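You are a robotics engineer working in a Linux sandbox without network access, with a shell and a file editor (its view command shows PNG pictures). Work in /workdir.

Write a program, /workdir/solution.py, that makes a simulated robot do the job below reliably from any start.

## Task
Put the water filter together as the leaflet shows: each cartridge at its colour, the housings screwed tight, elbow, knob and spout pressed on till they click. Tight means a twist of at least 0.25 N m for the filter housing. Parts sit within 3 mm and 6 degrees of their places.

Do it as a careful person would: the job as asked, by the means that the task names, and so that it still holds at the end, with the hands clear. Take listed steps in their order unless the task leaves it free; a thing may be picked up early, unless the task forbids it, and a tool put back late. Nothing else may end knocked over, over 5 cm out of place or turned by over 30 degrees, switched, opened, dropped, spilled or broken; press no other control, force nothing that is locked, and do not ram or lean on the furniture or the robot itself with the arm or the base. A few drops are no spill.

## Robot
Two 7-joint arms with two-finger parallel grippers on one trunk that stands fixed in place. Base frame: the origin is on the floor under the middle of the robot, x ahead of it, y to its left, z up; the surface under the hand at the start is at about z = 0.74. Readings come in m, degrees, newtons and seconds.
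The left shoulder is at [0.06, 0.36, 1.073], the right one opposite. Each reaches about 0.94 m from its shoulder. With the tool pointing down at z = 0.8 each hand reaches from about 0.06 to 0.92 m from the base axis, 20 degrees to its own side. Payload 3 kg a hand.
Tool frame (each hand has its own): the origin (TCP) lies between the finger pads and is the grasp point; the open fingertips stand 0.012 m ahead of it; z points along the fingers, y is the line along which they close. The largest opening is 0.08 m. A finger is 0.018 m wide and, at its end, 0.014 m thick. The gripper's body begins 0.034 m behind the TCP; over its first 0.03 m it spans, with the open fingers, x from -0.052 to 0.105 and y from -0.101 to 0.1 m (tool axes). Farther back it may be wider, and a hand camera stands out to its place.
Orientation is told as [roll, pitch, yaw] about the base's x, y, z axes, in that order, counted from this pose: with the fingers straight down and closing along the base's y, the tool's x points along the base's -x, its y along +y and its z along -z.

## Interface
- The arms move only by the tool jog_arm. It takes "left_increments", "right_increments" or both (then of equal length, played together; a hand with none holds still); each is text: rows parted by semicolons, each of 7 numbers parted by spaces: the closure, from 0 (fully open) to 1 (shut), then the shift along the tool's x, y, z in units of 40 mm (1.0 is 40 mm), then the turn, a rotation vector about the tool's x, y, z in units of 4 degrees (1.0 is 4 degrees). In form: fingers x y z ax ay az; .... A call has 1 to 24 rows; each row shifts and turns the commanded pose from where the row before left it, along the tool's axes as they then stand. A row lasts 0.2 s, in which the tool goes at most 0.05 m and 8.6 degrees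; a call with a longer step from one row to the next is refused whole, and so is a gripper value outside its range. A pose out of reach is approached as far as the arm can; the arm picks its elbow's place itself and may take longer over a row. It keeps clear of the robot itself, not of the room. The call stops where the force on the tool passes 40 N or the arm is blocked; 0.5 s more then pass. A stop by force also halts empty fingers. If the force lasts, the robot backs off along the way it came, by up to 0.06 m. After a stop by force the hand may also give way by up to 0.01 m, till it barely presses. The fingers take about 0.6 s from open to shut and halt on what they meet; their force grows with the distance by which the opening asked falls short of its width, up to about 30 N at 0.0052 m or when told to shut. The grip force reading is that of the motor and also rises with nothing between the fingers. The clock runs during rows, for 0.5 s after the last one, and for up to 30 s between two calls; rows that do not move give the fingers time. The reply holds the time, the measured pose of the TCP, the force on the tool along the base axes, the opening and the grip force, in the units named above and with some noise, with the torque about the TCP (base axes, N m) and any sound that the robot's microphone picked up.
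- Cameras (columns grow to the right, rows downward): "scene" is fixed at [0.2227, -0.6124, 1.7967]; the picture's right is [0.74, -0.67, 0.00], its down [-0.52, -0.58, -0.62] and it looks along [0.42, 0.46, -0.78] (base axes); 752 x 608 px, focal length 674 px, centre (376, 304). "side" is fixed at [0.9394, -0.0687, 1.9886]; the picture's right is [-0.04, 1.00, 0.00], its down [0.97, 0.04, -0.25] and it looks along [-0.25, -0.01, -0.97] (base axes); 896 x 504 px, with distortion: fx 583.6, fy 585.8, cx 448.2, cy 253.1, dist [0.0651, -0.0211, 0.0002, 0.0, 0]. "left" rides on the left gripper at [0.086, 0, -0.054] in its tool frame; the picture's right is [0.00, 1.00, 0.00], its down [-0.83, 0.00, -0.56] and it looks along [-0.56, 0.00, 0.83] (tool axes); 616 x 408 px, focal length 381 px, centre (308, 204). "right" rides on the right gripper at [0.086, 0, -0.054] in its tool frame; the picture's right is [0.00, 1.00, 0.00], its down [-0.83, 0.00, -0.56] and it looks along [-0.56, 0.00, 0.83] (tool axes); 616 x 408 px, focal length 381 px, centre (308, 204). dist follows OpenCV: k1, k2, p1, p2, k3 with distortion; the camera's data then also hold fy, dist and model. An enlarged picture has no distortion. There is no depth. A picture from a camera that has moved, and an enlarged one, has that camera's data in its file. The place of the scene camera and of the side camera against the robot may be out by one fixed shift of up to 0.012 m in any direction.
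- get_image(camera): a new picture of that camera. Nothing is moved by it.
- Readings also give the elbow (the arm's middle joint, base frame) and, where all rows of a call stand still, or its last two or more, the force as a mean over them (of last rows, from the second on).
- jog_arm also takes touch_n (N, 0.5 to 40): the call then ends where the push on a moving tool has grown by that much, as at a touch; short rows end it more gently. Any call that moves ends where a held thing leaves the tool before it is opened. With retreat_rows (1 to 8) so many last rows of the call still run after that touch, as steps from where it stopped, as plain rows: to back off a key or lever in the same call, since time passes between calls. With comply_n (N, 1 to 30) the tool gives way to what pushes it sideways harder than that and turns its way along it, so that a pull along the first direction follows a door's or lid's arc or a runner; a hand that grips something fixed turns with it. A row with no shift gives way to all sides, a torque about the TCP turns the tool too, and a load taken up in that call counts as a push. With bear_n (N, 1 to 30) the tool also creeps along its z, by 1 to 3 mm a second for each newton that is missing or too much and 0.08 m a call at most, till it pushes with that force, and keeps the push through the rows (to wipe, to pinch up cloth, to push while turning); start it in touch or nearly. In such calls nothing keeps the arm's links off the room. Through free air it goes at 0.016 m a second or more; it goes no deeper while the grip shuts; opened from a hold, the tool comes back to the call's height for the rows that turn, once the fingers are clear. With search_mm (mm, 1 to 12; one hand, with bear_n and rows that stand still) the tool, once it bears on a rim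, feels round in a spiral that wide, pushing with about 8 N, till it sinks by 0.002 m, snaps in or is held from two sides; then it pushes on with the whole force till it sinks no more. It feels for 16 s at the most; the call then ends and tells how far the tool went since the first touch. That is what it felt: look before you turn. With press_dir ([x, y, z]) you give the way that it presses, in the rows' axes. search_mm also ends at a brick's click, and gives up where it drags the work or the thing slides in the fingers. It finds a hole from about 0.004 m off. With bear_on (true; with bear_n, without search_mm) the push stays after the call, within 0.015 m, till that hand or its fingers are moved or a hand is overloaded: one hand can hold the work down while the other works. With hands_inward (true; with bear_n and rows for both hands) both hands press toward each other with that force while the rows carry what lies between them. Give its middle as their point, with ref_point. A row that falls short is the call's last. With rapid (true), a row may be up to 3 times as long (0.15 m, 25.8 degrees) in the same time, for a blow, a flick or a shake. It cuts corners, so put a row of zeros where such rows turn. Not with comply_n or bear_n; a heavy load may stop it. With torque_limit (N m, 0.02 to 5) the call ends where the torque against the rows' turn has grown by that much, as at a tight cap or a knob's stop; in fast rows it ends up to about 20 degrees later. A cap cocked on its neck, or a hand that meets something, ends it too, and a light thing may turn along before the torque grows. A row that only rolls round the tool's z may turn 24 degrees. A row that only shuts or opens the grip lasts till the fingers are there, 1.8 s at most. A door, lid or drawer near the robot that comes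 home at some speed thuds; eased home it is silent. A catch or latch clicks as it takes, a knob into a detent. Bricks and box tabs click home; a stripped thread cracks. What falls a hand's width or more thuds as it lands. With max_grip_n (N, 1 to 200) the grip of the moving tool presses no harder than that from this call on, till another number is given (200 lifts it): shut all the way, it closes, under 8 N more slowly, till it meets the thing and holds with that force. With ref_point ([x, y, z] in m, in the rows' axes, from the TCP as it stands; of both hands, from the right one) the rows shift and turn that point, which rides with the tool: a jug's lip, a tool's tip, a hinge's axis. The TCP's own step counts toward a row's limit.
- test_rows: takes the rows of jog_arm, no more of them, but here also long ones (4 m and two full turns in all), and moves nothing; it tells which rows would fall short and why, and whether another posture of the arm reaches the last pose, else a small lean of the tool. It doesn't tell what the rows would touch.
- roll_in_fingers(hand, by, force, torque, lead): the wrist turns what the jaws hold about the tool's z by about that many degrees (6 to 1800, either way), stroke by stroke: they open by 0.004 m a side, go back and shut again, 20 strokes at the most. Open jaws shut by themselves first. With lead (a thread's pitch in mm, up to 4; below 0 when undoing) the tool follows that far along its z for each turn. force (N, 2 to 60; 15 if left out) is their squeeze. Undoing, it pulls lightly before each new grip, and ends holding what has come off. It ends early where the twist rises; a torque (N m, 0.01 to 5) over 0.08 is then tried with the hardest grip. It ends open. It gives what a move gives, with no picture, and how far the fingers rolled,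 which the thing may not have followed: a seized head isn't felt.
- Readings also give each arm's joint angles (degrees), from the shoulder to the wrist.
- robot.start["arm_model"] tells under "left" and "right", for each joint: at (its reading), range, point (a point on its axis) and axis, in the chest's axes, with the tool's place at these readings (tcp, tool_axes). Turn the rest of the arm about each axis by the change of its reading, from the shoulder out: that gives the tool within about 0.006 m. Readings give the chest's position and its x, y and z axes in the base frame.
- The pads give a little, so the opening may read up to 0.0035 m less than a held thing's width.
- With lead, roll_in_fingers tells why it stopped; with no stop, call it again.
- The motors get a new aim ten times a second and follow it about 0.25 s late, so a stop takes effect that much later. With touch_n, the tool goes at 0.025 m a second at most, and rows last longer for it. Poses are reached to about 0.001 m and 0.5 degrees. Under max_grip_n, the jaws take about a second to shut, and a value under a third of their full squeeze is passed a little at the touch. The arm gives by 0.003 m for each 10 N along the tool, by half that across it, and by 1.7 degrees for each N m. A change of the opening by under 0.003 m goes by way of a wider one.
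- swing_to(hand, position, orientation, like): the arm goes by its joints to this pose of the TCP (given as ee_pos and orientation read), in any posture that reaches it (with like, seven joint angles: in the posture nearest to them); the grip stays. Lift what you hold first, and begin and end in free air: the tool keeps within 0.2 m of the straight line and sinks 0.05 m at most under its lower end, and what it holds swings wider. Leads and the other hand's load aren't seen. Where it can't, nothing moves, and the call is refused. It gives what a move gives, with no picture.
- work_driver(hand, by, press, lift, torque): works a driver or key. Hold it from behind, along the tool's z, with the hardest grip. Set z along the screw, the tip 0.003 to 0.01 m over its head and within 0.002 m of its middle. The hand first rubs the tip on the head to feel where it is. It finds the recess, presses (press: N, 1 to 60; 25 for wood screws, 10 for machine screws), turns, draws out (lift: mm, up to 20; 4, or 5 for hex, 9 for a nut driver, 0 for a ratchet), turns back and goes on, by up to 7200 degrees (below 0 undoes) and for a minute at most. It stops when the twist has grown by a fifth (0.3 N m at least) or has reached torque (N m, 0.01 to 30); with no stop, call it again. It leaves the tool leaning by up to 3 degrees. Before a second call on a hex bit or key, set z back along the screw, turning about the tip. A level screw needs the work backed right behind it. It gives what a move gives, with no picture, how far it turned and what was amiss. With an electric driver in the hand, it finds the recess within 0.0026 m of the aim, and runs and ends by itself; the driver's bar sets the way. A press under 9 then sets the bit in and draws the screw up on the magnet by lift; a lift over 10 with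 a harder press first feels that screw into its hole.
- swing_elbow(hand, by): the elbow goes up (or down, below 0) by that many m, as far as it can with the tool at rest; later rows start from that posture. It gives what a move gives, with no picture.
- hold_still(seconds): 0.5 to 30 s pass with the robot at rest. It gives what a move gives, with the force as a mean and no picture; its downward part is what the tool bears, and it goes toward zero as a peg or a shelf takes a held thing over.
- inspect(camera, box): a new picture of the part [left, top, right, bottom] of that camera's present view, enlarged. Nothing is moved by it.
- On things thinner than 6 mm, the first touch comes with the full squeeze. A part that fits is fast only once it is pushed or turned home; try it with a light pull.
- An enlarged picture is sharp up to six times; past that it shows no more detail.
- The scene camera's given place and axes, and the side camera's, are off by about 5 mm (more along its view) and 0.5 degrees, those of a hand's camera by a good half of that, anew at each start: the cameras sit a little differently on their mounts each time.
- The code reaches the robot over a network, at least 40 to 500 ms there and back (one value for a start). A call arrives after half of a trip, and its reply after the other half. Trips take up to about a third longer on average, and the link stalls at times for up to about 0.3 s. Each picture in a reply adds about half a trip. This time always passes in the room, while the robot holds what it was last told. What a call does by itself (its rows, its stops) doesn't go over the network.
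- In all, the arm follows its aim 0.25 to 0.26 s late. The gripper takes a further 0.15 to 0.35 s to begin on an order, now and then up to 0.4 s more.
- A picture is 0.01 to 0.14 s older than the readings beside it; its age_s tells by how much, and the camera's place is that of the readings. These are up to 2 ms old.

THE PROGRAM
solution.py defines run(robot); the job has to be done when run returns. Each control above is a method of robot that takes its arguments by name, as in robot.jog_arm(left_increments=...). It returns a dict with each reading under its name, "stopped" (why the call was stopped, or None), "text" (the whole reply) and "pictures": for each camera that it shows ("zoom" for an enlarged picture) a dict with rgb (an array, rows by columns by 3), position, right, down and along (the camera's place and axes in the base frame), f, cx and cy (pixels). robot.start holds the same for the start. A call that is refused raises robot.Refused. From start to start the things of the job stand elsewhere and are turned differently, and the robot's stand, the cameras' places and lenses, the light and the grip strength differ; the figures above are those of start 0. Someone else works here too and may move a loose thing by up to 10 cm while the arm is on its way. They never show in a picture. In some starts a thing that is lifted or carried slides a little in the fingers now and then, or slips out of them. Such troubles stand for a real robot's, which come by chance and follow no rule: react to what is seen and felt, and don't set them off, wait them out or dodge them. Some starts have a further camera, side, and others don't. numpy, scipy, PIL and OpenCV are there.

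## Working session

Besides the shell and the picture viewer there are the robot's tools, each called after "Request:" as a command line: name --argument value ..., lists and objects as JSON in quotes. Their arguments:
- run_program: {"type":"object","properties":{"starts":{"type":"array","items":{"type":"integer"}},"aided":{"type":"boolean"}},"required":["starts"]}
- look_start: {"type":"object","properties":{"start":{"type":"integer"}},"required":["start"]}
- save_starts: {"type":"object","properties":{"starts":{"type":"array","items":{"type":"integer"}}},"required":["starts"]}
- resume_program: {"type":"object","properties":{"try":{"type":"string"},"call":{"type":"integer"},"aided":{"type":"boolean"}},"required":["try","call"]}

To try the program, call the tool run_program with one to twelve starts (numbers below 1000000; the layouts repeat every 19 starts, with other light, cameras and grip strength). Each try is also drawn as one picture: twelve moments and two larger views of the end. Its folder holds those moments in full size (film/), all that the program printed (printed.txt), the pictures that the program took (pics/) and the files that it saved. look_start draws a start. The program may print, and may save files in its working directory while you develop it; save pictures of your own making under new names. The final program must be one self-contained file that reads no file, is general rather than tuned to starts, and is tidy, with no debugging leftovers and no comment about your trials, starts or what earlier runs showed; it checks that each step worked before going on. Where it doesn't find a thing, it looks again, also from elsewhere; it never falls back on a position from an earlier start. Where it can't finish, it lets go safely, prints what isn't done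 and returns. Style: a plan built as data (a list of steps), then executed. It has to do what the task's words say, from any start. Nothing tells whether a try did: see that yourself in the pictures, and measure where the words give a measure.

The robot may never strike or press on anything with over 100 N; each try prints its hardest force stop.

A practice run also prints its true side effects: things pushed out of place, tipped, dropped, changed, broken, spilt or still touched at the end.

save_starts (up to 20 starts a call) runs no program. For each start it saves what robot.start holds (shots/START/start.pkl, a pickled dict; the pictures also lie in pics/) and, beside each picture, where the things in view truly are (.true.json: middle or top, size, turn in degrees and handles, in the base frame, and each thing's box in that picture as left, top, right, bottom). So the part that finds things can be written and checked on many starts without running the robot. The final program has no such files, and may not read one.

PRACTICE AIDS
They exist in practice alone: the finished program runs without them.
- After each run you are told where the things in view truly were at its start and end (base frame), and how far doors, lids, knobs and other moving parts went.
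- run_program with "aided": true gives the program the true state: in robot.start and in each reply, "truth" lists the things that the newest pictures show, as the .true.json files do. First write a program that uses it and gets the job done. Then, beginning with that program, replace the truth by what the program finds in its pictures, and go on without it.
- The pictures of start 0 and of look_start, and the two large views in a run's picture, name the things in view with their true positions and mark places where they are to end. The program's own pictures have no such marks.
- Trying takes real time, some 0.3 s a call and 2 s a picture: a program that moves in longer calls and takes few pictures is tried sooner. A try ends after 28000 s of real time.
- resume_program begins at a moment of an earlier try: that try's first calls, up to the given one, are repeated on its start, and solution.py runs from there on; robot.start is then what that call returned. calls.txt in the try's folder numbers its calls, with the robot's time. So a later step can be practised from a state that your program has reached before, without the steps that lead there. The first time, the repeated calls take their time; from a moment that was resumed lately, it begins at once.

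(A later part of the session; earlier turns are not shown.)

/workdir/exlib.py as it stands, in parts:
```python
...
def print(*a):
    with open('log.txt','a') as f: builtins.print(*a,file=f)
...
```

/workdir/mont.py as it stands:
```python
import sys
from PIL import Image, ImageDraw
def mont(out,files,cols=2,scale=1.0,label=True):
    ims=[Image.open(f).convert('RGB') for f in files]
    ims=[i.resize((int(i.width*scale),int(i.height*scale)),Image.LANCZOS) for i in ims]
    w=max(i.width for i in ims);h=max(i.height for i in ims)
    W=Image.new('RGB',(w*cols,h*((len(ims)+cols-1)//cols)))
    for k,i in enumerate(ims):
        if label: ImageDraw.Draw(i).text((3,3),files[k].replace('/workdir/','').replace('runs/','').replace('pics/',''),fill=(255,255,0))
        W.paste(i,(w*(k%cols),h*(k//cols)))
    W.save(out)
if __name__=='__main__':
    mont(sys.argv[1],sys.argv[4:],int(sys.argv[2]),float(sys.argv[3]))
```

Request:
run_program --starts '[2,3,4,5,6,8,9,10]' --aided true

```text
start 2: the program ran to its end; ended at 52 s after 35 calls; force stops 0; side effects: none; picture: runs/008_start2/film.png
truly, at the start (base frame, m): sealing ring middle [0.574, 0.375, 0.76], turned 91.0 degrees; sediment cartridge middle [0.688, 0.541, 0.795], turned 106.0 degrees; sealing ring middle [0.669, 0.377, 0.76], turned 91.0 degrees; carbon cartridge middle [0.468, 0.393, 0.787], turned -70.0 degrees; sealing ring middle [0.764, 0.378, 0.76], turned 91.0 degrees; mineral cartridge middle [0.636, 0.436, 0.795], turned -173.0 degrees; thimble strainer middle [0.784, -0.161, 0.762], turned 140.0 degrees; filter housing middle [0.529, -0.238, 0.802], turned 10.0 degrees; filter housing middle [0.63, -0.368, 0.794], turned -82.0 degrees; filter housing middle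 [0.788, -0.269, 0.802], turned 33.0 degrees; inlet elbow middle [0.634, -0.104, 0.77], turned -91.0 degrees; tap knob middle [0.671, -0.184, 0.76], turned 39.0 degrees; swivel spout middle [0.825, -0.124, 0.753], turned -123.0 degrees; housing board middle [0.673, -0.167, 0.754], turned -91.0 degrees; water filter base middle [0.667, 0.128, 0.768], turned -90.0 degrees; cartridge board middle [0.669, 0.432, 0.75], turned -89.0 degrees
truly, at the end (base frame, m): sealing ring middle [0.574, 0.375, 0.76], turned 91.0 degrees; sediment cartridge middle [0.688, 0.541, 0.795], turned 106.0 degrees; sealing ring middle [0.669, 0.377, 0.76], turned 91.0 degrees; carbon cartridge middle [0.468, 0.393, 0.787], turned -70.0 degrees; sealing ring middle [0.764, 0.378, 0.76], turned 91.0 degrees; mineral cartridge middle [0.636, 0.436, 0.795], turned -173.0 degrees; thimble strainer middle [0.784, -0.161, 0.762], turned 140.0 degrees; filter housing middle [0.529, -0.238, 0.802], turned 10.0 degrees; filter housing middle [0.63, -0.368, 0.794], turned -82.0 degrees; filter housing middle [0.788, -0.269, 0.802], turned 33.0 degrees; inlet elbow middle [0.634, -0.104, 0.77], turned -91.0 degrees; tap knob middle [0.671, -0.184, 0.76], turned 39.0 degrees; swivel spout middle [0.825, -0.124, 0.753], turned -123.0 degrees; lemon curd jar middle [0.442, -0.622, 0.775], turned -90.0 degrees

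start 3: the program ran to its end; ended at 51 s after 35 calls; force stops 0; side effects: none; picture: runs/008_start3/film.png
truly, at the start (base frame, m): sealing ring middle [0.565, 0.252, 0.76], turned 91.0 degrees; sediment cartridge middle [0.892, 0.313, 0.787], turned 3.0 degrees; sealing ring middle [0.66, 0.254, 0.76], turned 91.0 degrees; carbon cartridge middle [0.478, 0.471, 0.787], turned -75.0 degrees; sealing ring middle [0.755, 0.255, 0.76], turned 91.0 degrees; mineral cartridge middle [0.709, 0.503, 0.758], turned 7.0 degrees; thimble strainer middle [0.466, -0.235, 0.754], turned 33.0 degrees; filter housing middle [0.553, -0.306, 0.802], turned 138.0 degrees; filter housing middle [0.656, -0.298, 0.802], turned 152.0 degrees; filter housing middle [0.868, -0.44, 0.767], turned 40.0 degrees; inlet elbow middle [0.638, -0.221, 0.77], turned 43.0 degrees; tap knob middle [0.713, -0.22, 0.76], turned 64.0 degrees; swivel spout middle [0.786, -0.251, 0.754], turned 97.0 degrees; cartridge board middle [0.659, 0.309, 0.75], turned -89.0 degrees; housing board middle [0.666, -0.273, 0.754], turned -86.0 degrees; water filter base middle [0.667, 0.028, 0.768], turned -90.0 degrees
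truly, at the end (base frame, m): sealing ring middle [0.565, 0.252, 0.76], turned 91.0 degrees; sediment cartridge middle [0.892, 0.313, 0.787], turned 3.0 degrees; sealing ring middle [0.66, 0.254, 0.76], turned 91.0 degrees; carbon cartridge middle [0.478, 0.471, 0.787], turned -75.0 degrees; sealing ring middle [0.755, 0.255, 0.76], turned 91.0 degrees; mineral cartridge middle [0.709, 0.503, 0.758], turned 7.0 degrees; thimble strainer middle [0.466, -0.235, 0.754], turned 33.0 degrees; filter housing middle [0.553, -0.306, 0.802], turned 138.0 degrees; filter housing middle [0.656, -0.298, 0.802], turned 152.0 degrees; filter housing middle [0.868, -0.44, 0.767], turned 40.0 degrees; inlet elbow middle [0.638, -0.221, 0.77], turned 43.0 degrees; tap knob middle [0.713, -0.22, 0.76], turned 64.0 degrees; swivel spout middle [0.786, -0.251, 0.754], turned 97.0 degrees

start 4: the program ran to its end; ended at 45 s after 35 calls; force stops 0; side effects: none; picture: runs/008_start4/film.png
truly, at the start (base frame, m): sealing ring middle [0.559, 0.188, 0.76], turned 84.0 degrees; sediment cartridge middle [0.796, 0.279, 0.795], turned 20.0 degrees; sealing ring middle [0.653, 0.177, 0.76], turned 84.0 degrees; carbon cartridge middle [0.618, 0.269, 0.795], turned 6.0 degrees; sealing ring middle [0.747, 0.167, 0.76], turned 84.0 degrees; mineral cartridge middle [0.725, 0.338, 0.795], turned -161.0 degrees; thimble strainer middle [0.553, -0.403, 0.762], turned -33.0 degrees; filter housing middle [0.481, -0.554, 0.794], turned -1.0 degrees; filter housing middle [0.67, -0.581, 0.767], turned 174.0 degrees; filter housing middle [0.862, -0.539, 0.767], turned -143.0 degrees; inlet elbow middle [0.627, -0.416, 0.77], turned 123.0 degrees; tap knob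 middle [0.687, -0.39, 0.76], turned 8.0 degrees; swivel spout middle [0.844, -0.426, 0.756], turned -167.0 degrees; housing board middle [0.667, -0.377, 0.754], turned -90.0 degrees; water filter base middle [0.667, -0.072, 0.768], turned -90.0 degrees; cartridge board middle [0.659, 0.232, 0.75], turned -96.0 degrees
truly, at the end (base frame, m): sealing ring middle [0.559, 0.188, 0.76], turned 84.0 degrees; sediment cartridge middle [0.796, 0.279, 0.795], turned 20.0 degrees; sealing ring middle [0.653, 0.177, 0.76], turned 84.0 degrees; carbon cartridge middle [0.618, 0.269, 0.795], turned 6.0 degrees; sealing ring middle [0.747, 0.167, 0.76], turned 84.0 degrees; mineral cartridge middle [0.725, 0.338, 0.795], turned -161.0 degrees; thimble strainer middle [0.553, -0.403, 0.762], turned -33.0 degrees; filter housing middle [0.481, -0.554, 0.794], turned -1.0 degrees; filter housing middle [0.67, -0.581, 0.767], turned 174.0 degrees; filter housing middle [0.862, -0.539, 0.767], turned -143.0 degrees; inlet elbow middle [0.627, -0.416, 0.77], turned 123.0 degrees; tap knob middle [0.687, -0.39, 0.76], turned 8.0 degrees; swivel spout middle [0.844, -0.426, 0.756], turned -167.0 degrees

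start 5: the program ran to its end; ended at 51 s after 35 calls; force stops 0; side effects: none; picture: runs/008_start5/film.png
truly, at the start (base frame, m): sealing ring middle [0.576, 0.391, 0.76], turned 90.0 degrees; sediment cartridge middle [0.741, 0.477, 0.795], turned 19.0 degrees; sealing ring middle [0.671, 0.39, 0.76], turned 90.0 degrees; carbon cartridge middle [0.401, 0.331, 0.787], turned -152.0 degrees; sealing ring middle [0.766, 0.39, 0.76], turned 90.0 degrees; mineral cartridge middle [0.578, 0.472, 0.795], turned -164.0 degrees; thimble strainer middle [0.441, 0.105, 0.754], turned -72.0 degrees; filter housing middle [0.552, -0.285, 0.802], turned -98.0 degrees; filter housing middle [0.635, -0.241, 0.802], turned 91.0 degrees; filter housing middle [0.769, -0.242, 0.802], turned -7.0 degrees; inlet elbow middle [0.603, -0.15, 0.77], turned -139.0 degrees; tap knob middle [0.662, -0.049, 0.757], turned 170.0 degrees; swivel spout middle [0.853, -0.124, 0.751], turned -68.0 degrees; water filter base middle [0.667, 0.128, 0.768], turned -90.0 degrees; housing board middle [0.633, -0.181, 0.754], turned -89.0 degrees; cartridge board middle [0.672, 0.445, 0.75], turned -90.0 degrees
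truly, at the end (base frame, m): sealing ring middle [0.576, 0.391, 0.76], turned 90.0 degrees; sediment cartridge middle [0.741, 0.477, 0.795], turned 19.0 degrees; sealing ring middle [0.671, 0.39, 0.76], turned 90.0 degrees; carbon cartridge middle [0.401, 0.331, 0.787], turned -152.0 degrees; sealing ring middle [0.766, 0.39, 0.76], turned 90.0 degrees; mineral cartridge middle [0.578, 0.472, 0.795], turned -164.0 degrees; thimble strainer middle [0.441, 0.105, 0.754], turned -72.0 degrees; filter housing middle [0.552, -0.285, 0.802], turned -98.0 degrees; filter housing middle [0.635, -0.241, 0.802], turned 91.0 degrees; filter housing middle [0.769, -0.242, 0.802], turned -7.0 degrees; inlet elbow middle [0.603, -0.15, 0.77], turned -139.0 degrees; tap knob middle [0.662, -0.049, 0.757], turned 170.0 degrees; swivel spout middle [0.853, -0.124, 0.751], turned -68.0 degrees; lemon curd jar middle [0.442, -0.622, 0.775], turned -90.0 degrees

start 6: the program ran to its end; ended at 46 s after 35 calls; force stops 0; side effects: none; picture: runs/008_start6/film.png
truly, at the start (base frame, m): sealing ring middle [0.616, 0.22, 0.76], turned 92.0 degrees; sediment cartridge middle [0.807, 0.386, 0.795], turned 85.0 degrees; sealing ring middle [0.711, 0.223, 0.76], turned 92.0 degrees; carbon cartridge middle [0.579, 0.376, 0.795], turned -91.0 degrees; sealing ring middle [0.806, 0.226, 0.76], turned 92.0 degrees; mineral cartridge middle [0.68, 0.366, 0.795], turned 167.0 degrees; thimble strainer middle [0.601, -0.46, 0.762], turned 24.0 degrees; filter housing middle [0.647, -0.372, 0.802], turned -99.0 degrees; filter housing middle [0.738, -0.535, 0.767], turned -168.0 degrees; filter housing middle [0.831, -0.428, 0.802], turned -166.0 degrees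; inlet elbow middle [0.656, -0.256, 0.77], turned -158.0 degrees; tap knob middle [0.71, -0.237, 0.76], turned -79.0 degrees; swivel spout middle [0.854, -0.275, 0.758], turned -8.0 degrees; cartridge board middle [0.709, 0.278, 0.75], turned -88.0 degrees; water filter base middle [0.717, -0.022, 0.768], turned -90.0 degrees; housing board middle [0.711, -0.327, 0.754], turned -82.0 degrees
truly, at the end (base frame, m): sealing ring middle [0.616, 0.22, 0.76], turned 92.0 degrees; sediment cartridge middle [0.807, 0.386, 0.795], turned 85.0 degrees; sealing ring middle [0.711, 0.223, 0.76], turned 92.0 degrees; carbon cartridge middle [0.579, 0.376, 0.795], turned -91.0 degrees; sealing ring middle [0.806, 0.226, 0.76], turned 92.0 degrees; mineral cartridge middle [0.68, 0.366, 0.795], turned 167.0 degrees; thimble strainer middle [0.601, -0.46, 0.762], turned 24.0 degrees; filter housing middle [0.647, -0.372, 0.802], turned -99.0 degrees; filter housing middle [0.738, -0.535, 0.767], turned -168.0 degrees; filter housing middle [0.831, -0.428, 0.802], turned -166.0 degrees; inlet elbow middle [0.656, -0.256, 0.77], turned -158.0 degrees; tap knob middle [0.71, -0.237, 0.76], turned -79.0 degrees; swivel spout middle [0.854, -0.275, 0.758], turned -8.0 degrees

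start 8: the program ran to its end; ended at 52 s after 35 calls; force stops 0; side effects: none; picture: runs/008_start8/film.png
truly, at the start (base frame, m): sealing ring middle [0.573, 0.385, 0.76], turned 90.0 degrees; sediment cartridge middle [0.8, 0.256, 0.757], turned -173.0 degrees; sealing ring middle [0.668, 0.385, 0.76], turned 90.0 degrees; carbon cartridge middle [0.386, 0.319, 0.787], turned -169.0 degrees; sealing ring middle [0.763, 0.386, 0.76], turned 90.0 degrees; mineral cartridge middle [0.638, 0.463, 0.795], turned -179.0 degrees; thimble strainer middle [0.68, -0.17, 0.762], turned -35.0 degrees; filter housing middle [0.442, -0.14, 0.794], turned -4.0 degrees; filter housing middle [0.667, -0.237, 0.802], turned 90.0 degrees; filter housing middle [0.756, -0.28, 0.802], turned 14.0 degrees; inlet elbow middle [0.635, -0.034, 0.755], turned 148.0 degrees; tap knob middle [0.719, -0.047, 0.758], turned -113.0 degrees; swivel spout middle [0.775, -0.126, 0.821], turned -90.0 degrees; cartridge board middle [0.667, 0.44, 0.75], turned -90.0 degrees; housing board middle [0.667, -0.177, 0.754], turned -90.0 degrees; water filter base middle [0.667, 0.128, 0.768], turned -90.0 degrees
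truly, at the end (base frame, m): sealing ring middle [0.573, 0.385, 0.76], turned 90.0 degrees; sediment cartridge middle [0.8, 0.256, 0.757], turned -173.0 degrees; sealing ring middle [0.668, 0.385, 0.76], turned 90.0 degrees; carbon cartridge middle [0.386, 0.319, 0.787], turned -169.0 degrees; sealing ring middle [0.763, 0.386, 0.76], turned 90.0 degrees; mineral cartridge middle [0.638, 0.463, 0.795], turned -179.0 degrees; thimble strainer middle [0.68, -0.17, 0.762], turned -35.0 degrees; filter housing middle [0.442, -0.14, 0.794], turned -4.0 degrees; filter housing middle [0.667, -0.237, 0.802], turned 90.0 degrees; filter housing middle [0.756, -0.28, 0.802], turned 14.0 degrees; inlet elbow middle [0.635, -0.034, 0.755], turned 148.0 degrees; tap knob middle [0.719, -0.047, 0.758], turned -113.0 degrees; swivel spout middle [0.775, -0.126, 0.821], turned -90.0 degrees; lemon curd jar middle [0.442, -0.622, 0.775], turned -90.0 degrees

start 9: the program ran to its end; ended at 56 s after 35 calls; force stops 0; side effects: none; picture: runs/008_start9/film.png
truly, at the start (base frame, m): sealing ring middle [0.563, 0.393, 0.76], turned 95.0 degrees; sediment cartridge middle [0.713, 0.472, 0.795], turned 22.0 degrees; sealing ring middle [0.658, 0.4, 0.76], turned 95.0 degrees; carbon cartridge middle [0.52, 0.499, 0.795], turned 71.0 degrees; sealing ring middle [0.753, 0.408, 0.76], turned 95.0 degrees; mineral cartridge middle [0.605, 0.531, 0.795], turned -100.0 degrees; thimble strainer middle [0.799, -0.06, 0.762], turned -48.0 degrees; filter housing middle [0.413, -0.215, 0.767], turned -95.0 degrees; filter housing middle [0.605, -0.129, 0.802], turned -143.0 degrees; filter housing middle [0.653, -0.349, 0.768], turned 167.0 degrees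; inlet elbow middle [0.622, -0.051, 0.77], turned 74.0 degrees; tap knob middle [0.682, -0.08, 0.76], turned -110.0 degrees; swivel spout middle [0.753, -0.125, 0.821], turned -94.0 degrees; housing board middle [0.642, -0.169, 0.754], turned -94.0 degrees; water filter base middle [0.667, 0.128, 0.768], turned -90.0 degrees
truly, at the end (base frame, m): sealing ring middle [0.563, 0.393, 0.76], turned 95.0 degrees; sediment cartridge middle [0.713, 0.472, 0.795], turned 22.0 degrees; sealing ring middle [0.658, 0.4, 0.76], turned 95.0 degrees; carbon cartridge middle [0.52, 0.499, 0.795], turned 71.0 degrees; sealing ring middle [0.753, 0.408, 0.76], turned 95.0 degrees; mineral cartridge middle [0.605, 0.531, 0.795], turned -100.0 degrees; thimble strainer middle [0.799, -0.06, 0.762], turned -48.0 degrees; filter housing middle [0.413, -0.215, 0.767], turned -95.0 degrees; filter housing middle [0.605, -0.129, 0.802], turned -143.0 degrees; filter housing middle [0.653, -0.349, 0.768], turned 167.0 degrees; inlet elbow middle [0.622, -0.051, 0.77], turned 74.0 degrees; tap knob middle [0.682, -0.08, 0.76], turned -110.0 degrees; swivel spout middle [0.753, -0.125, 0.821], turned -94.0 degrees; lemon curd jar middle [0.442, -0.622, 0.775], turned -90.0 degrees

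start 10: the program ran to its end; ended at 51 s after 35 calls; force stops 0; side effects: none; picture: runs/008_start10/film.png
truly, at the start (base frame, m): sealing ring middle [0.557, 0.309, 0.76], turned 88.0 degrees; sediment cartridge middle [0.869, 0.455, 0.758], turned -87.0 degrees; sealing ring middle [0.652, 0.306, 0.76], turned 88.0 degrees; carbon cartridge middle [0.541, 0.554, 0.757], turned -5.0 degrees; sealing ring middle [0.747, 0.303, 0.76], turned 88.0 degrees; mineral cartridge middle [0.679, 0.415, 0.795], turned 85.0 degrees; thimble strainer middle [0.476, 0.029, 0.754], turned -117.0 degrees; filter housing middle [0.571, -0.236, 0.802], turned 8.0 degrees; filter housing middle [0.591, -0.4, 0.794], turned 159.0 degrees; filter housing middle [0.841, -0.399, 0.767], turned 34.0 degrees; inlet elbow middle [0.6, -0.155, 0.77], turned 6.0 degrees; tap knob middle [0.713, -0.203, 0.76], turned -115.0 degrees; swivel spout middle [0.816, -0.209, 0.756], turned 170.0 degrees; cartridge board middle [0.654, 0.361, 0.75], turned -92.0 degrees; housing board middle [0.667, -0.227, 0.754], turned -90.0 degrees; water filter base middle [0.667, 0.078, 0.768], turned -90.0 degrees
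truly, at the end (base frame, m): sealing ring middle [0.557, 0.309, 0.76], turned 88.0 degrees; sediment cartridge middle [0.869, 0.455, 0.758], turned -87.0 degrees; sealing ring middle [0.652, 0.306, 0.76], turned 88.0 degrees; carbon cartridge middle [0.541, 0.554, 0.757], turned -5.0 degrees; sealing ring middle [0.747, 0.303, 0.76], turned 88.0 degrees; mineral cartridge middle [0.679, 0.415, 0.795], turned 85.0 degrees; thimble strainer middle [0.476, 0.029, 0.754], turned -117.0 degrees; filter housing middle [0.571, -0.236, 0.802], turned 8.0 degrees; filter housing middle [0.591, -0.4, 0.794], turned 159.0 degrees; filter housing middle [0.841, -0.399, 0.767], turned 34.0 degrees; inlet elbow middle [0.6, -0.155, 0.77], turned 6.0 degrees; tap knob middle [0.713, -0.203, 0.76], turned -115.0 degrees; swivel spout middle [0.816, -0.209, 0.756], turned 170.0 degrees
```

```bash
cd /workdir; python mont.py view/s7.png 4 0.8 $(ls runs/007_start7/pics/*.png | grep -v 000_)
```

```text
(no output)
```

View /workdir/view/s7.png

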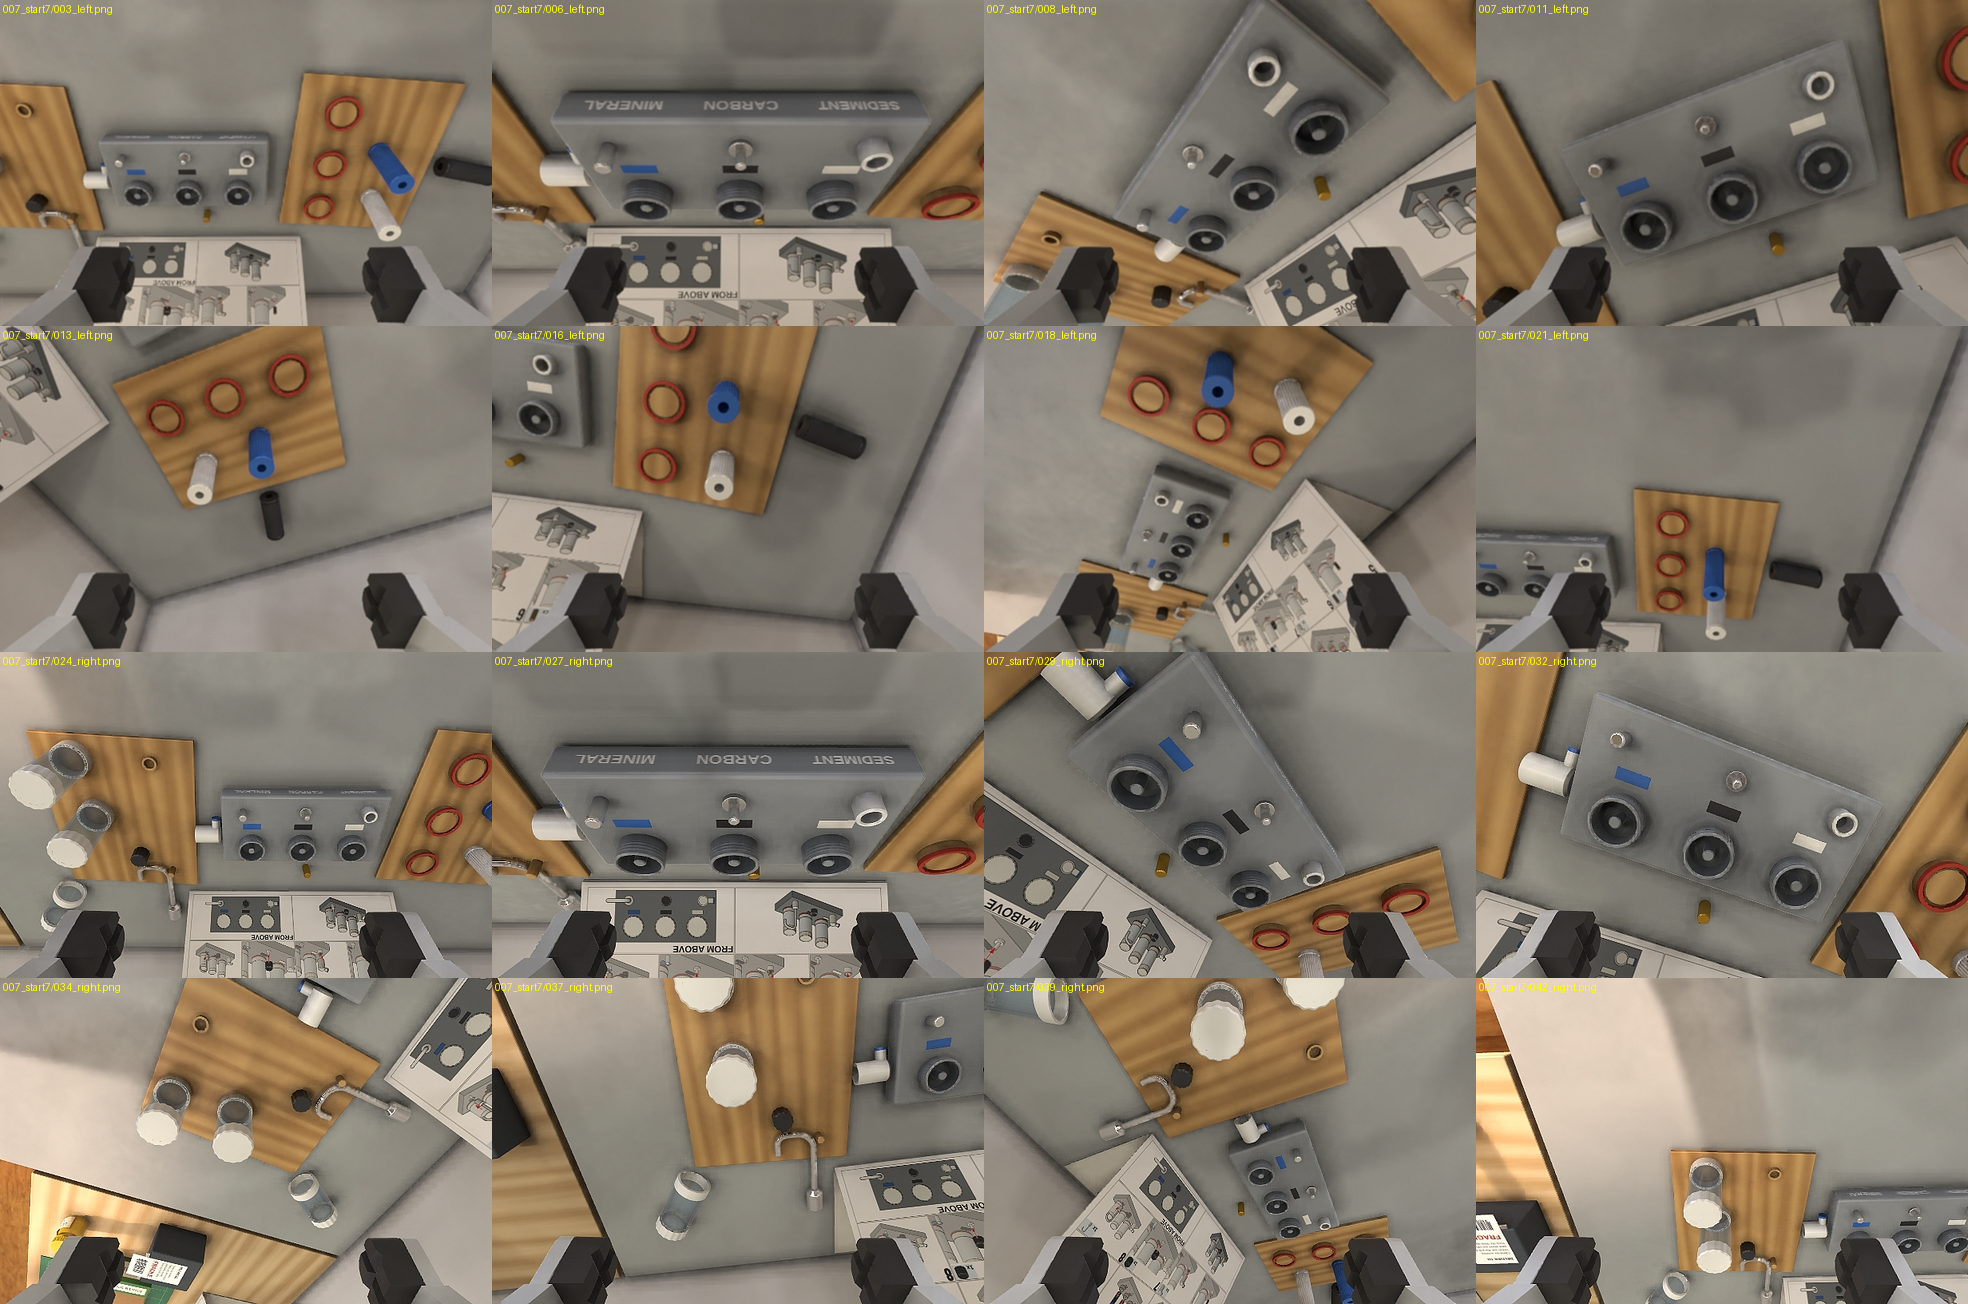

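Request:
run_program --starts '[11,12,13,14,15,16,17,18]' --aided true

```text
start 11: the program ran to its end; ended at 54 s after 35 calls; force stops 0; side effects: none; picture: runs/009_start11/film.png
truly, at the start (base frame, m): sealing ring middle [0.625, 0.238, 0.76], turned 93.0 degrees; sediment cartridge middle [0.786, 0.386, 0.795], turned 13.0 degrees; sealing ring middle [0.72, 0.242, 0.76], turned 93.0 degrees; carbon cartridge middle [0.406, 0.194, 0.787], turned 100.0 degrees; sealing ring middle [0.815, 0.247, 0.76], turned 93.0 degrees; mineral cartridge middle [0.658, 0.327, 0.795], turned 66.0 degrees; thimble strainer middle [0.851, -0.031, 0.754], turned 94.0 degrees; filter housing middle [0.583, -0.375, 0.802], turned -145.0 degrees; filter housing middle [0.712, -0.355, 0.802], turned -96.0 degrees; filter housing middle [0.854, -0.377, 0.802], turned 145.0 degrees; inlet elbow middle [0.659, -0.227, 0.77], turned -84.0 degrees; tap knob middle [0.71, -0.207, 0.76], turned 171.0 degrees; swivel spout middle [0.84, -0.28, 0.754], turned 78.0 degrees; housing board middle [0.717, -0.327, 0.754], turned -90.0 degrees; cartridge board middle [0.718, 0.297, 0.75], turned -87.0 degrees; water filter base middle [0.717, -0.022, 0.768], turned -90.0 degrees
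truly, at the end (base frame, m): sealing ring middle [0.625, 0.238, 0.76], turned 93.0 degrees; sediment cartridge middle [0.786, 0.386, 0.795], turned 13.0 degrees; sealing ring middle [0.72, 0.242, 0.76], turned 93.0 degrees; carbon cartridge middle [0.406, 0.194, 0.787], turned 100.0 degrees; sealing ring middle [0.815, 0.247, 0.76], turned 93.0 degrees; mineral cartridge middle [0.658, 0.327, 0.795], turned 66.0 degrees; thimble strainer middle [0.851, -0.031, 0.754], turned 94.0 degrees; filter housing middle [0.583, -0.375, 0.802], turned -145.0 degrees; filter housing middle [0.712, -0.355, 0.802], turned -96.0 degrees; filter housing middle [0.854, -0.377, 0.802], turned 145.0 degrees; inlet elbow middle [0.659, -0.227, 0.77], turned -84.0 degrees; tap knob middle [0.71, -0.207, 0.76], turned 171.0 degrees; swivel spout middle [0.84, -0.28, 0.754], turned 78.0 degrees

start 12: the program ran to its end; ended at 52 s after 35 calls; force stops 0; side effects: none; picture: runs/009_start12/film.png
truly, at the start (base frame, m): sealing ring middle [0.607, 0.215, 0.76], turned 91.0 degrees; sediment cartridge middle [0.911, 0.276, 0.787], turned 79.0 degrees; sealing ring middle [0.702, 0.216, 0.76], turned 91.0 degrees; carbon cartridge middle [0.626, 0.474, 0.787], turned -148.0 degrees; sealing ring middle [0.797, 0.218, 0.76], turned 91.0 degrees; mineral cartridge middle [0.759, 0.479, 0.787], turned 171.0 degrees; thimble strainer middle [0.638, -0.44, 0.762], turned 88.0 degrees; filter housing middle [0.507, -0.367, 0.767], turned -79.0 degrees; filter housing middle [0.639, -0.373, 0.802], turned -90.0 degrees; filter housing middle [0.847, -0.374, 0.802], turned -141.0 degrees; inlet elbow middle [0.679, -0.303, 0.77], turned -145.0 degrees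; tap knob middle [0.723, -0.198, 0.758], turned -35.0 degrees; swivel spout middle [0.8, -0.263, 0.758], turned -83.0 degrees; cartridge board middle [0.702, 0.271, 0.75], turned -89.0 degrees; water filter base middle [0.717, -0.022, 0.768], turned -90.0 degrees; housing board middle [0.717, -0.327, 0.754], turned -90.0 degrees
truly, at the end (base frame, m): sealing ring middle [0.607, 0.215, 0.76], turned 91.0 degrees; sediment cartridge middle [0.911, 0.276, 0.787], turned 79.0 degrees; sealing ring middle [0.702, 0.216, 0.76], turned 91.0 degrees; carbon cartridge middle [0.626, 0.474, 0.787], turned -148.0 degrees; sealing ring middle [0.797, 0.218, 0.76], turned 91.0 degrees; mineral cartridge middle [0.759, 0.479, 0.787], turned 171.0 degrees; thimble strainer middle [0.638, -0.44, 0.762], turned 88.0 degrees; filter housing middle [0.507, -0.367, 0.767], turned -79.0 degrees; filter housing middle [0.639, -0.373, 0.802], turned -90.0 degrees; filter housing middle [0.847, -0.374, 0.802], turned -141.0 degrees; inlet elbow middle [0.679, -0.303, 0.77], turned -145.0 degrees; tap knob middle [0.723, -0.198, 0.758], turned -35.0 degrees; swivel spout middle [0.8, -0.263, 0.758], turned -83.0 degrees

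start 13: the program ran to its end; ended at 53 s after 35 calls; force stops 0; side effects: none; picture: runs/009_start13/film.png
truly, at the start (base frame, m): sealing ring middle [0.549, 0.385, 0.76], turned 82.0 degrees; sediment cartridge middle [0.872, 0.398, 0.787], turned 20.0 degrees; sealing ring middle [0.643, 0.372, 0.76], turned 82.0 degrees; carbon cartridge middle [0.62, 0.549, 0.795], turned -85.0 degrees; sealing ring middle [0.737, 0.359, 0.76], turned 82.0 degrees; mineral cartridge middle [0.693, 0.466, 0.795], turned 49.0 degrees; thimble strainer middle [0.762, 0.171, 0.754], turned 94.0 degrees; filter housing middle [0.442, -0.293, 0.768], turned -80.0 degrees; filter housing middle [0.681, -0.233, 0.802], turned -32.0 degrees; filter housing middle [0.745, -0.416, 0.767], turned -162.0 degrees; inlet elbow middle [0.594, -0.214, 0.77], turned 32.0 degrees; tap knob middle [0.654, -0.162, 0.76], turned -48.0 degrees; swivel spout middle [0.729, -0.138, 0.758], turned 30.0 degrees; housing board middle [0.654, -0.22, 0.754], turned -83.0 degrees; cartridge board middle [0.65, 0.427, 0.75], turned -98.0 degrees; water filter base middle [0.667, 0.128, 0.768], turned -90.0 degrees
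truly, at the end (base frame, m): sealing ring middle [0.549, 0.385, 0.76], turned 82.0 degrees; sediment cartridge middle [0.872, 0.398, 0.787], turned 20.0 degrees; sealing ring middle [0.643, 0.372, 0.76], turned 82.0 degrees; carbon cartridge middle [0.62, 0.549, 0.795], turned -85.0 degrees; sealing ring middle [0.737, 0.359, 0.76], turned 82.0 degrees; mineral cartridge middle [0.693, 0.466, 0.795], turned 49.0 degrees; thimble strainer middle [0.762, 0.171, 0.754], turned 94.0 degrees; filter housing middle [0.442, -0.293, 0.768], turned -80.0 degrees; filter housing middle [0.681, -0.233, 0.802], turned -32.0 degrees; filter housing middle [0.745, -0.416, 0.767], turned -162.0 degrees; inlet elbow middle [0.594, -0.214, 0.77], turned 32.0 degrees; tap knob middle [0.654, -0.162, 0.76], turned -48.0 degrees; swivel spout middle [0.729, -0.138, 0.758], turned 30.0 degrees; lemon curd jar middle [0.442, -0.622, 0.775], turned -90.0 degrees

start 14: the program ran to its end; ended at 57 s after 35 calls; force stops 0; side effects: none; picture: runs/009_start14/film.png
truly, at the start (base frame, m): sealing ring middle [0.57, 0.221, 0.76], turned 92.0 degrees; sediment cartridge middle [0.796, 0.313, 0.795], turned 172.0 degrees; sealing ring middle [0.665, 0.224, 0.76], turned 92.0 degrees; carbon cartridge middle [0.44, 0.259, 0.758], turned -89.0 degrees; sealing ring middle [0.76, 0.228, 0.76], turned 92.0 degrees; mineral cartridge middle [0.604, 0.379, 0.795], turned 118.0 degrees; thimble strainer middle [0.596, -0.324, 0.762], turned 77.0 degrees; filter housing middle [0.529, -0.382, 0.802], turned -79.0 degrees; filter housing middle [0.627, -0.397, 0.802], turned -32.0 degrees; filter housing middle [0.855, -0.478, 0.767], turned 68.0 degrees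; inlet elbow middle [0.641, -0.196, 0.753], turned 166.0 degrees; tap knob middle [0.667, -0.286, 0.76], turned -66.0 degrees; swivel spout middle [0.732, -0.345, 0.757], turned 100.0 degrees; water filter base middle [0.667, -0.022, 0.768], turned -90.0 degrees; housing board middle [0.627, -0.362, 0.754], turned -83.0 degrees; cartridge board middle [0.663, 0.279, 0.75], turned -88.0 degrees
truly, at the end (base frame, m): sealing ring middle [0.57, 0.221, 0.76], turned 92.0 degrees; sediment cartridge middle [0.796, 0.313, 0.795], turned 172.0 degrees; sealing ring middle [0.665, 0.224, 0.76], turned 92.0 degrees; carbon cartridge middle [0.44, 0.259, 0.758], turned -89.0 degrees; sealing ring middle [0.76, 0.228, 0.76], turned 92.0 degrees; mineral cartridge middle [0.604, 0.379, 0.795], turned 118.0 degrees; thimble strainer middle [0.596, -0.324, 0.762], turned 77.0 degrees; filter housing middle [0.529, -0.382, 0.802], turned -79.0 degrees; filter housing middle [0.627, -0.397, 0.802], turned -32.0 degrees; filter housing middle [0.855, -0.478, 0.767], turned 68.0 degrees; inlet elbow middle [0.641, -0.196, 0.753], turned 166.0 degrees; tap knob middle [0.667, -0.286, 0.76], turned -66.0 degrees; swivel spout middle [0.732, -0.345, 0.757], turned 100.0 degrees

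start 15: the program ran to its end; ended at 54 s after 35 calls; force stops 0; side effects: none; picture: runs/009_start15/film.png
truly, at the start (base frame, m): sealing ring middle [0.572, 0.278, 0.76], turned 90.0 degrees; sediment cartridge middle [0.694, 0.373, 0.795], turned 175.0 degrees; sealing ring middle [0.667, 0.278, 0.76], turned 90.0 degrees; carbon cartridge middle [0.451, 0.318, 0.757], turned -84.0 degrees; sealing ring middle [0.762, 0.278, 0.76], turned 90.0 degrees; mineral cartridge middle [0.601, 0.448, 0.795], turned 111.0 degrees; thimble strainer middle [0.426, -0.295, 0.754], turned -13.0 degrees; filter housing middle [0.59, -0.469, 0.767], turned 178.0 degrees; filter housing middle [0.617, -0.288, 0.802], turned 170.0 degrees; filter housing middle [0.781, -0.25, 0.802], turned 155.0 degrees; inlet elbow middle [0.606, -0.207, 0.77], turned 54.0 degrees; tap knob middle [0.725, -0.177, 0.76], turned -50.0 degrees; swivel spout middle [0.87, -0.211, 0.751], turned -50.0 degrees; housing board middle [0.667, -0.277, 0.754], turned -90.0 degrees; water filter base middle [0.667, 0.028, 0.768], turned -90.0 degrees; cartridge board middle [0.667, 0.333, 0.75], turned -90.0 degrees
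truly, at the end (base frame, m): sealing ring middle [0.572, 0.278, 0.76], turned 90.0 degrees; sediment cartridge middle [0.694, 0.373, 0.795], turned 175.0 degrees; sealing ring middle [0.667, 0.278, 0.76], turned 90.0 degrees; carbon cartridge middle [0.451, 0.318, 0.757], turned -84.0 degrees; sealing ring middle [0.762, 0.278, 0.76], turned 90.0 degrees; mineral cartridge middle [0.601, 0.448, 0.795], turned 111.0 degrees; thimble strainer middle [0.426, -0.295, 0.754], turned -13.0 degrees; filter housing middle [0.59, -0.469, 0.767], turned 178.0 degrees; filter housing middle [0.617, -0.288, 0.802], turned 170.0 degrees; filter housing middle [0.781, -0.25, 0.802], turned 155.0 degrees; inlet elbow middle [0.606, -0.207, 0.77], turned 54.0 degrees; tap knob middle [0.725, -0.177, 0.76], turned -50.0 degrees; swivel spout middle [0.87, -0.211, 0.751], turned -50.0 degrees

start 16: the program ran to its end; ended at 48 s after 35 calls; force stops 0; side effects: none; picture: runs/009_start16/film.png
truly, at the start (base frame, m): sealing ring middle [0.575, 0.167, 0.76], turned 91.0 degrees; sediment cartridge middle [0.728, 0.31, 0.795], turned -149.0 degrees; sealing ring middle [0.67, 0.169, 0.76], turned 91.0 degrees; carbon cartridge middle [0.44, 0.124, 0.787], turned -129.0 degrees; sealing ring middle [0.765, 0.17, 0.76], turned 91.0 degrees; mineral cartridge middle [0.619, 0.244, 0.795], turned 44.0 degrees; thimble strainer middle [0.684, -0.509, 0.754], turned 125.0 degrees; filter housing middle [0.523, -0.465, 0.802], turned -54.0 degrees; filter housing middle [0.615, -0.581, 0.767], turned -11.0 degrees; filter housing middle [0.801, -0.437, 0.802], turned -30.0 degrees; inlet elbow middle [0.613, -0.413, 0.77], turned 35.0 degrees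; tap knob middle [0.69, -0.367, 0.76], turned -19.0 degrees; swivel spout middle [0.803, -0.284, 0.75], turned -174.0 degrees; cartridge board middle [0.669, 0.224, 0.75], turned -89.0 degrees; housing board middle [0.667, -0.377, 0.754], turned -90.0 degrees; water filter base middle [0.667, -0.072, 0.768], turned -90.0 degrees
truly, at the end (base frame, m): sealing ring middle [0.575, 0.167, 0.76], turned 91.0 degrees; sediment cartridge middle [0.728, 0.31, 0.795], turned -149.0 degrees; sealing ring middle [0.67, 0.169, 0.76], turned 91.0 degrees; carbon cartridge middle [0.44, 0.124, 0.787], turned -129.0 degrees; sealing ring middle [0.765, 0.17, 0.76], turned 91.0 degrees; mineral cartridge middle [0.619, 0.244, 0.795], turned 44.0 degrees; thimble strainer middle [0.684, -0.509, 0.754], turned 125.0 degrees; filter housing middle [0.523, -0.465, 0.802], turned -54.0 degrees; filter housing middle [0.615, -0.581, 0.767], turned -11.0 degrees; filter housing middle [0.801, -0.437, 0.802], turned -30.0 degrees; inlet elbow middle [0.613, -0.413, 0.77], turned 35.0 degrees; tap knob middle [0.69, -0.367, 0.76], turned -19.0 degrees; swivel spout middle [0.803, -0.284, 0.75], turned -174.0 degrees

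start 17: the program ran to its end; ended at 60 s after 35 calls; force stops 0; side effects: none; picture: runs/009_start17/film.png
truly, at the start (base frame, m): sealing ring middle [0.559, 0.377, 0.76], turned 89.0 degrees; sediment cartridge middle [0.712, 0.437, 0.795], turned 71.0 degrees; sealing ring middle [0.654, 0.374, 0.76], turned 89.0 degrees; carbon cartridge middle [0.519, 0.504, 0.795], turned 98.0 degrees; sealing ring middle [0.749, 0.372, 0.76], turned 89.0 degrees; mineral cartridge middle [0.567, 0.617, 0.787], turned -146.0 degrees; thimble strainer middle [0.927, -0.181, 0.754], turned -134.0 degrees; filter housing middle [0.527, -0.233, 0.802], turned 10.0 degrees; filter housing middle [0.709, -0.399, 0.767], turned -165.0 degrees; filter housing middle [0.744, -0.251, 0.802], turned -157.0 degrees; inlet elbow middle [0.621, -0.151, 0.77], turned -103.0 degrees; tap knob middle [0.685, -0.134, 0.76], turned -84.0 degrees; swivel spout middle [0.742, -0.175, 0.758], turned 84.0 degrees; housing board middle [0.658, -0.192, 0.754], turned -84.0 degrees; water filter base middle [0.667, 0.128, 0.768], turned -90.0 degrees; cartridge board middle [0.655, 0.429, 0.75], turned -91.0 degrees
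truly, at the end (base frame, m): sealing ring middle [0.559, 0.377, 0.76], turned 89.0 degrees; sediment cartridge middle [0.712, 0.437, 0.795], turned 71.0 degrees; sealing ring middle [0.654, 0.374, 0.76], turned 89.0 degrees; carbon cartridge middle [0.519, 0.504, 0.795], turned 98.0 degrees; sealing ring middle [0.749, 0.372, 0.76], turned 89.0 degrees; mineral cartridge middle [0.567, 0.617, 0.787], turned -146.0 degrees; thimble strainer middle [0.927, -0.181, 0.754], turned -134.0 degrees; filter housing middle [0.527, -0.233, 0.802], turned 10.0 degrees; filter housing middle [0.709, -0.399, 0.767], turned -165.0 degrees; filter housing middle [0.744, -0.251, 0.802], turned -157.0 degrees; inlet elbow middle [0.621, -0.151, 0.77], turned -103.0 degrees; tap knob middle [0.685, -0.134, 0.76], turned -84.0 degrees; swivel spout middle [0.742, -0.175, 0.758], turned 84.0 degrees; lemon curd jar middle [0.442, -0.622, 0.775], turned -90.0 degrees

start 18: the program ran to its end; ended at 49 s after 35 calls; force stops 0; side effects: none; picture: runs/009_start18/film.png
truly, at the start (base frame, m): sealing ring middle [0.621, 0.332, 0.76], turned 88.0 degrees; sediment cartridge middle [0.771, 0.492, 0.795], turned -35.0 degrees; sealing ring middle [0.716, 0.328, 0.76], turned 88.0 degrees; carbon cartridge middle [0.669, 0.23, 0.784], turned 52.0 degrees; sealing ring middle [0.811, 0.324, 0.76], turned 88.0 degrees; mineral cartridge middle [0.728, 0.42, 0.795], turned 144.0 degrees; thimble strainer middle [0.49, -0.172, 0.754], turned -57.0 degrees; filter housing middle [0.62, -0.359, 0.802], turned 79.0 degrees; filter housing middle [0.708, -0.32, 0.802], turned 91.0 degrees; filter housing middle [0.87, -0.461, 0.767], turned -161.0 degrees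; inlet elbow middle [0.679, -0.102, 0.753], turned 21.0 degrees; tap knob middle [0.739, -0.205, 0.76], turned -89.0 degrees; swivel spout middle [0.837, -0.251, 0.753], turned -90.0 degrees; water filter base middle [0.717, 0.078, 0.768], turned -90.0 degrees; housing board middle [0.707, -0.26, 0.754], turned -89.0 degrees; cartridge board middle [0.719, 0.383, 0.75], turned -92.0 degrees
truly, at the end (base frame, m): sealing ring middle [0.621, 0.332, 0.76], turned 88.0 degrees; sediment cartridge middle [0.771, 0.492, 0.795], turned -35.0 degrees; sealing ring middle [0.716, 0.328, 0.76], turned 88.0 degrees; carbon cartridge middle [0.669, 0.23, 0.784], turned 52.0 degrees; sealing ring middle [0.811, 0.324, 0.76], turned 88.0 degrees; mineral cartridge middle [0.728, 0.42, 0.795], turned 144.0 degrees; thimble strainer middle [0.49, -0.172, 0.754], turned -57.0 degrees; filter housing middle [0.62, -0.359, 0.802], turned 79.0 degrees; filter housing middle [0.708, -0.32, 0.802], turned 91.0 degrees; filter housing middle [0.87, -0.461, 0.767], turned -161.0 degrees; inlet elbow middle [0.679, -0.102, 0.753], turned 21.0 degrees; tap knob middle [0.739, -0.205, 0.76], turned -89.0 degrees; swivel spout middle [0.837, -0.251, 0.753], turned -90.0 degrees
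```

```bash
cd /workdir; ls runs; cat dev/meas4.py | head -150
```

```text
002_start0
003_start8
004_start12
005_start11
006_start11
007_start0
007_start1
007_start7
008_start10
008_start2
008_start3
008_start4
008_start5
008_start6
008_start8
008_start9
009_start11
009_start12
009_start13
009_start14
009_start15
009_start16
009_start17
009_start18
from meas import *
import sys; sys.path.insert(0,'..')
cl,cr=pickle.load(open('cal.pkl','rb'))
RV=[p for p in L if p['cam']=='right' and p['box'] is not None]
D=[None]
src=open('meas3.py').read(); exec(src[src.index('def spout'):src.index('fit(spout')])
q=dict(x=872,y=-232,z=758,yaw=-171,tilt=93,spin=90,r=5,R=22,Z=142,W=56,ze=108,hs=28,rs=13,hc=35)
q,_=fit(spout,q,['x','y','z','yaw','tilt','spin'],RV[3::6],cr,rads=(8,6,5,4,3))
q,_=fit(spout,q,['x','y','z','yaw','tilt','spin','R','Z','W','ze','hs','hc'],RV[3::6],cr,rads=(3,2,1.5,1))
q,c=fit(spout,q,['x','y','z','yaw','tilt','spin','R','Z','W','ze','hs','hc','r','rs'],RV[3::6],cr,rads=(1,.7,.7),draw=D,fitcal=True,prior=.2)
sheet(D[1:],'m.png',3,1)
def S(s): return pickle.load(open(f'/workdir/shots/{s}/start.pkl','rb'))['pictures']
def ray(p,u): return unit(p['along']+p['right']*(u[0]-p['cx'])/p['f']+p['down']*(u[1]-p['cy'])/p['f'])
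def onz(p,u,z=.74): d=ray(p,u); return p['position']+d*(z-p['position'][2])/d[2]
def ony(p,u,y): d=ray(p,u); return p['position']+d*(y-p['position'][1])/d[1]
for s,B,bl,br,tl,tr,bk,corner in ((0,(.767,-.022),(367,224),(514,335),(421,94),(593,199),(573,288),(317,103)),(10,(.667,.078),(1129-752,833-608),(1239-752,938-608),(1193-752,704-608),(1326-752,791-608),(1326-752,914-608),None),(14,(.667,-.022),(1956-1504,187),(2016-1504,369),(2056-1504,60),(2162-1504,245),(2133-1504,356),(1995-1504,53))):
    p=S(s)['scene'];B=np.r_[B,.74];a=onz(p,bl);b=onz(p,br)
    print(s,*[np.round(v-B,3) for v in (a,b,ony(p,tl,a[1]),ony(p,tr,b[1]),onz(p,bk))],corner and np.round(onz(p,corner)-B,3))
p=S(0)['scene'];print('table',onz(p,(27,254))-[.767,-.022,.74]); p=S(4)['scene'];print(onz(p,(834-752,1031-608))-[.667,-.072,.74])
```

```bash
cd /workdir; mkdir -p data; cat > dev/mkdata.py <<'E'
import pickle,glob,re,json
import numpy as np
for d in sorted(glob.glob('/workdir/runs/00[789]_start*')):
    s=int(d.split('start')[1]); L=pickle.load(open(d+'/log.pkl','rb'))
    T={}
    for p in L:
        for t in p['truth']: T[(t['name'],tuple(np.round(t['centre'],2)))]=t
    st=pickle.load(open(f'/workdir/shots/{s}/start.pkl','rb'))
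    pickle.dump(dict(pics=L,truth=list(T.values()),start=st),open(f'/workdir/data/{s}.pkl','wb'))
print(L[0].keys()); print({k:v for k,v in L[0].items() if k not in('rgb','truth')}); print(L[0]['truth'][0]); print([t['name'] for t in T.values()])
E
python dev/mkdata.py; python mont.py view/r.png 4 0.8 $(for s in 0 1 2 3 4 5 6 8 9 10 11 12 13 14 15 16 17 18; do ls runs/00[789]_start$s/pics/*right.png | grep -v 000_ | sed -n 6p; done)
```

```text
dict_keys(['position', 'right', 'down', 'along', 'f', 'cx', 'cy', 'age_s', 'rgb', 'hand', 'tool', 'opening', 'truth'])
{'position': array([0.4171, 0.1755, 1.19  ]), 'right': array([-4.e-03,  1.e+00, -6.e-04]), 'down': array([0.8363, 0.0037, 0.5482]), 'along': array([ 0.5482,  0.0017, -0.8364]), 'f': 380.7, 'cx': 308.0, 'cy': 204.0, 'age_s': 0.02, 'hand': 'left', 'tool': array([[-0.9998416 , -0.00352111, -0.01744618,  0.5021    ],
       [-0.00349012,  0.99999228, -0.00180624,  0.176     ],
       [ 0.01745241, -0.00174506, -0.99984617,  1.1347    ],
       [ 0.        ,  0.        ,  0.        ,  1.        ]]), 'opening': 0.08}
{'name': 'sealing ring', 'centre': [0.621, 0.332, 0.76], 'size': [0.056, 0.056, 0.005], 'yaw': 88.0, 'tilt': 0, 'foot_top_z': [0.758, 0.763]}
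['sealing ring', 'sediment cartridge', 'sealing ring', 'carbon cartridge', 'sealing ring', 'mineral cartridge', 'thimble strainer', 'filter housing', 'filter housing', 'filter housing', 'inlet elbow', 'tap knob', 'swivel spout', 'water filter base', 'cartridge board', 'housing board', 'leaflet']
```

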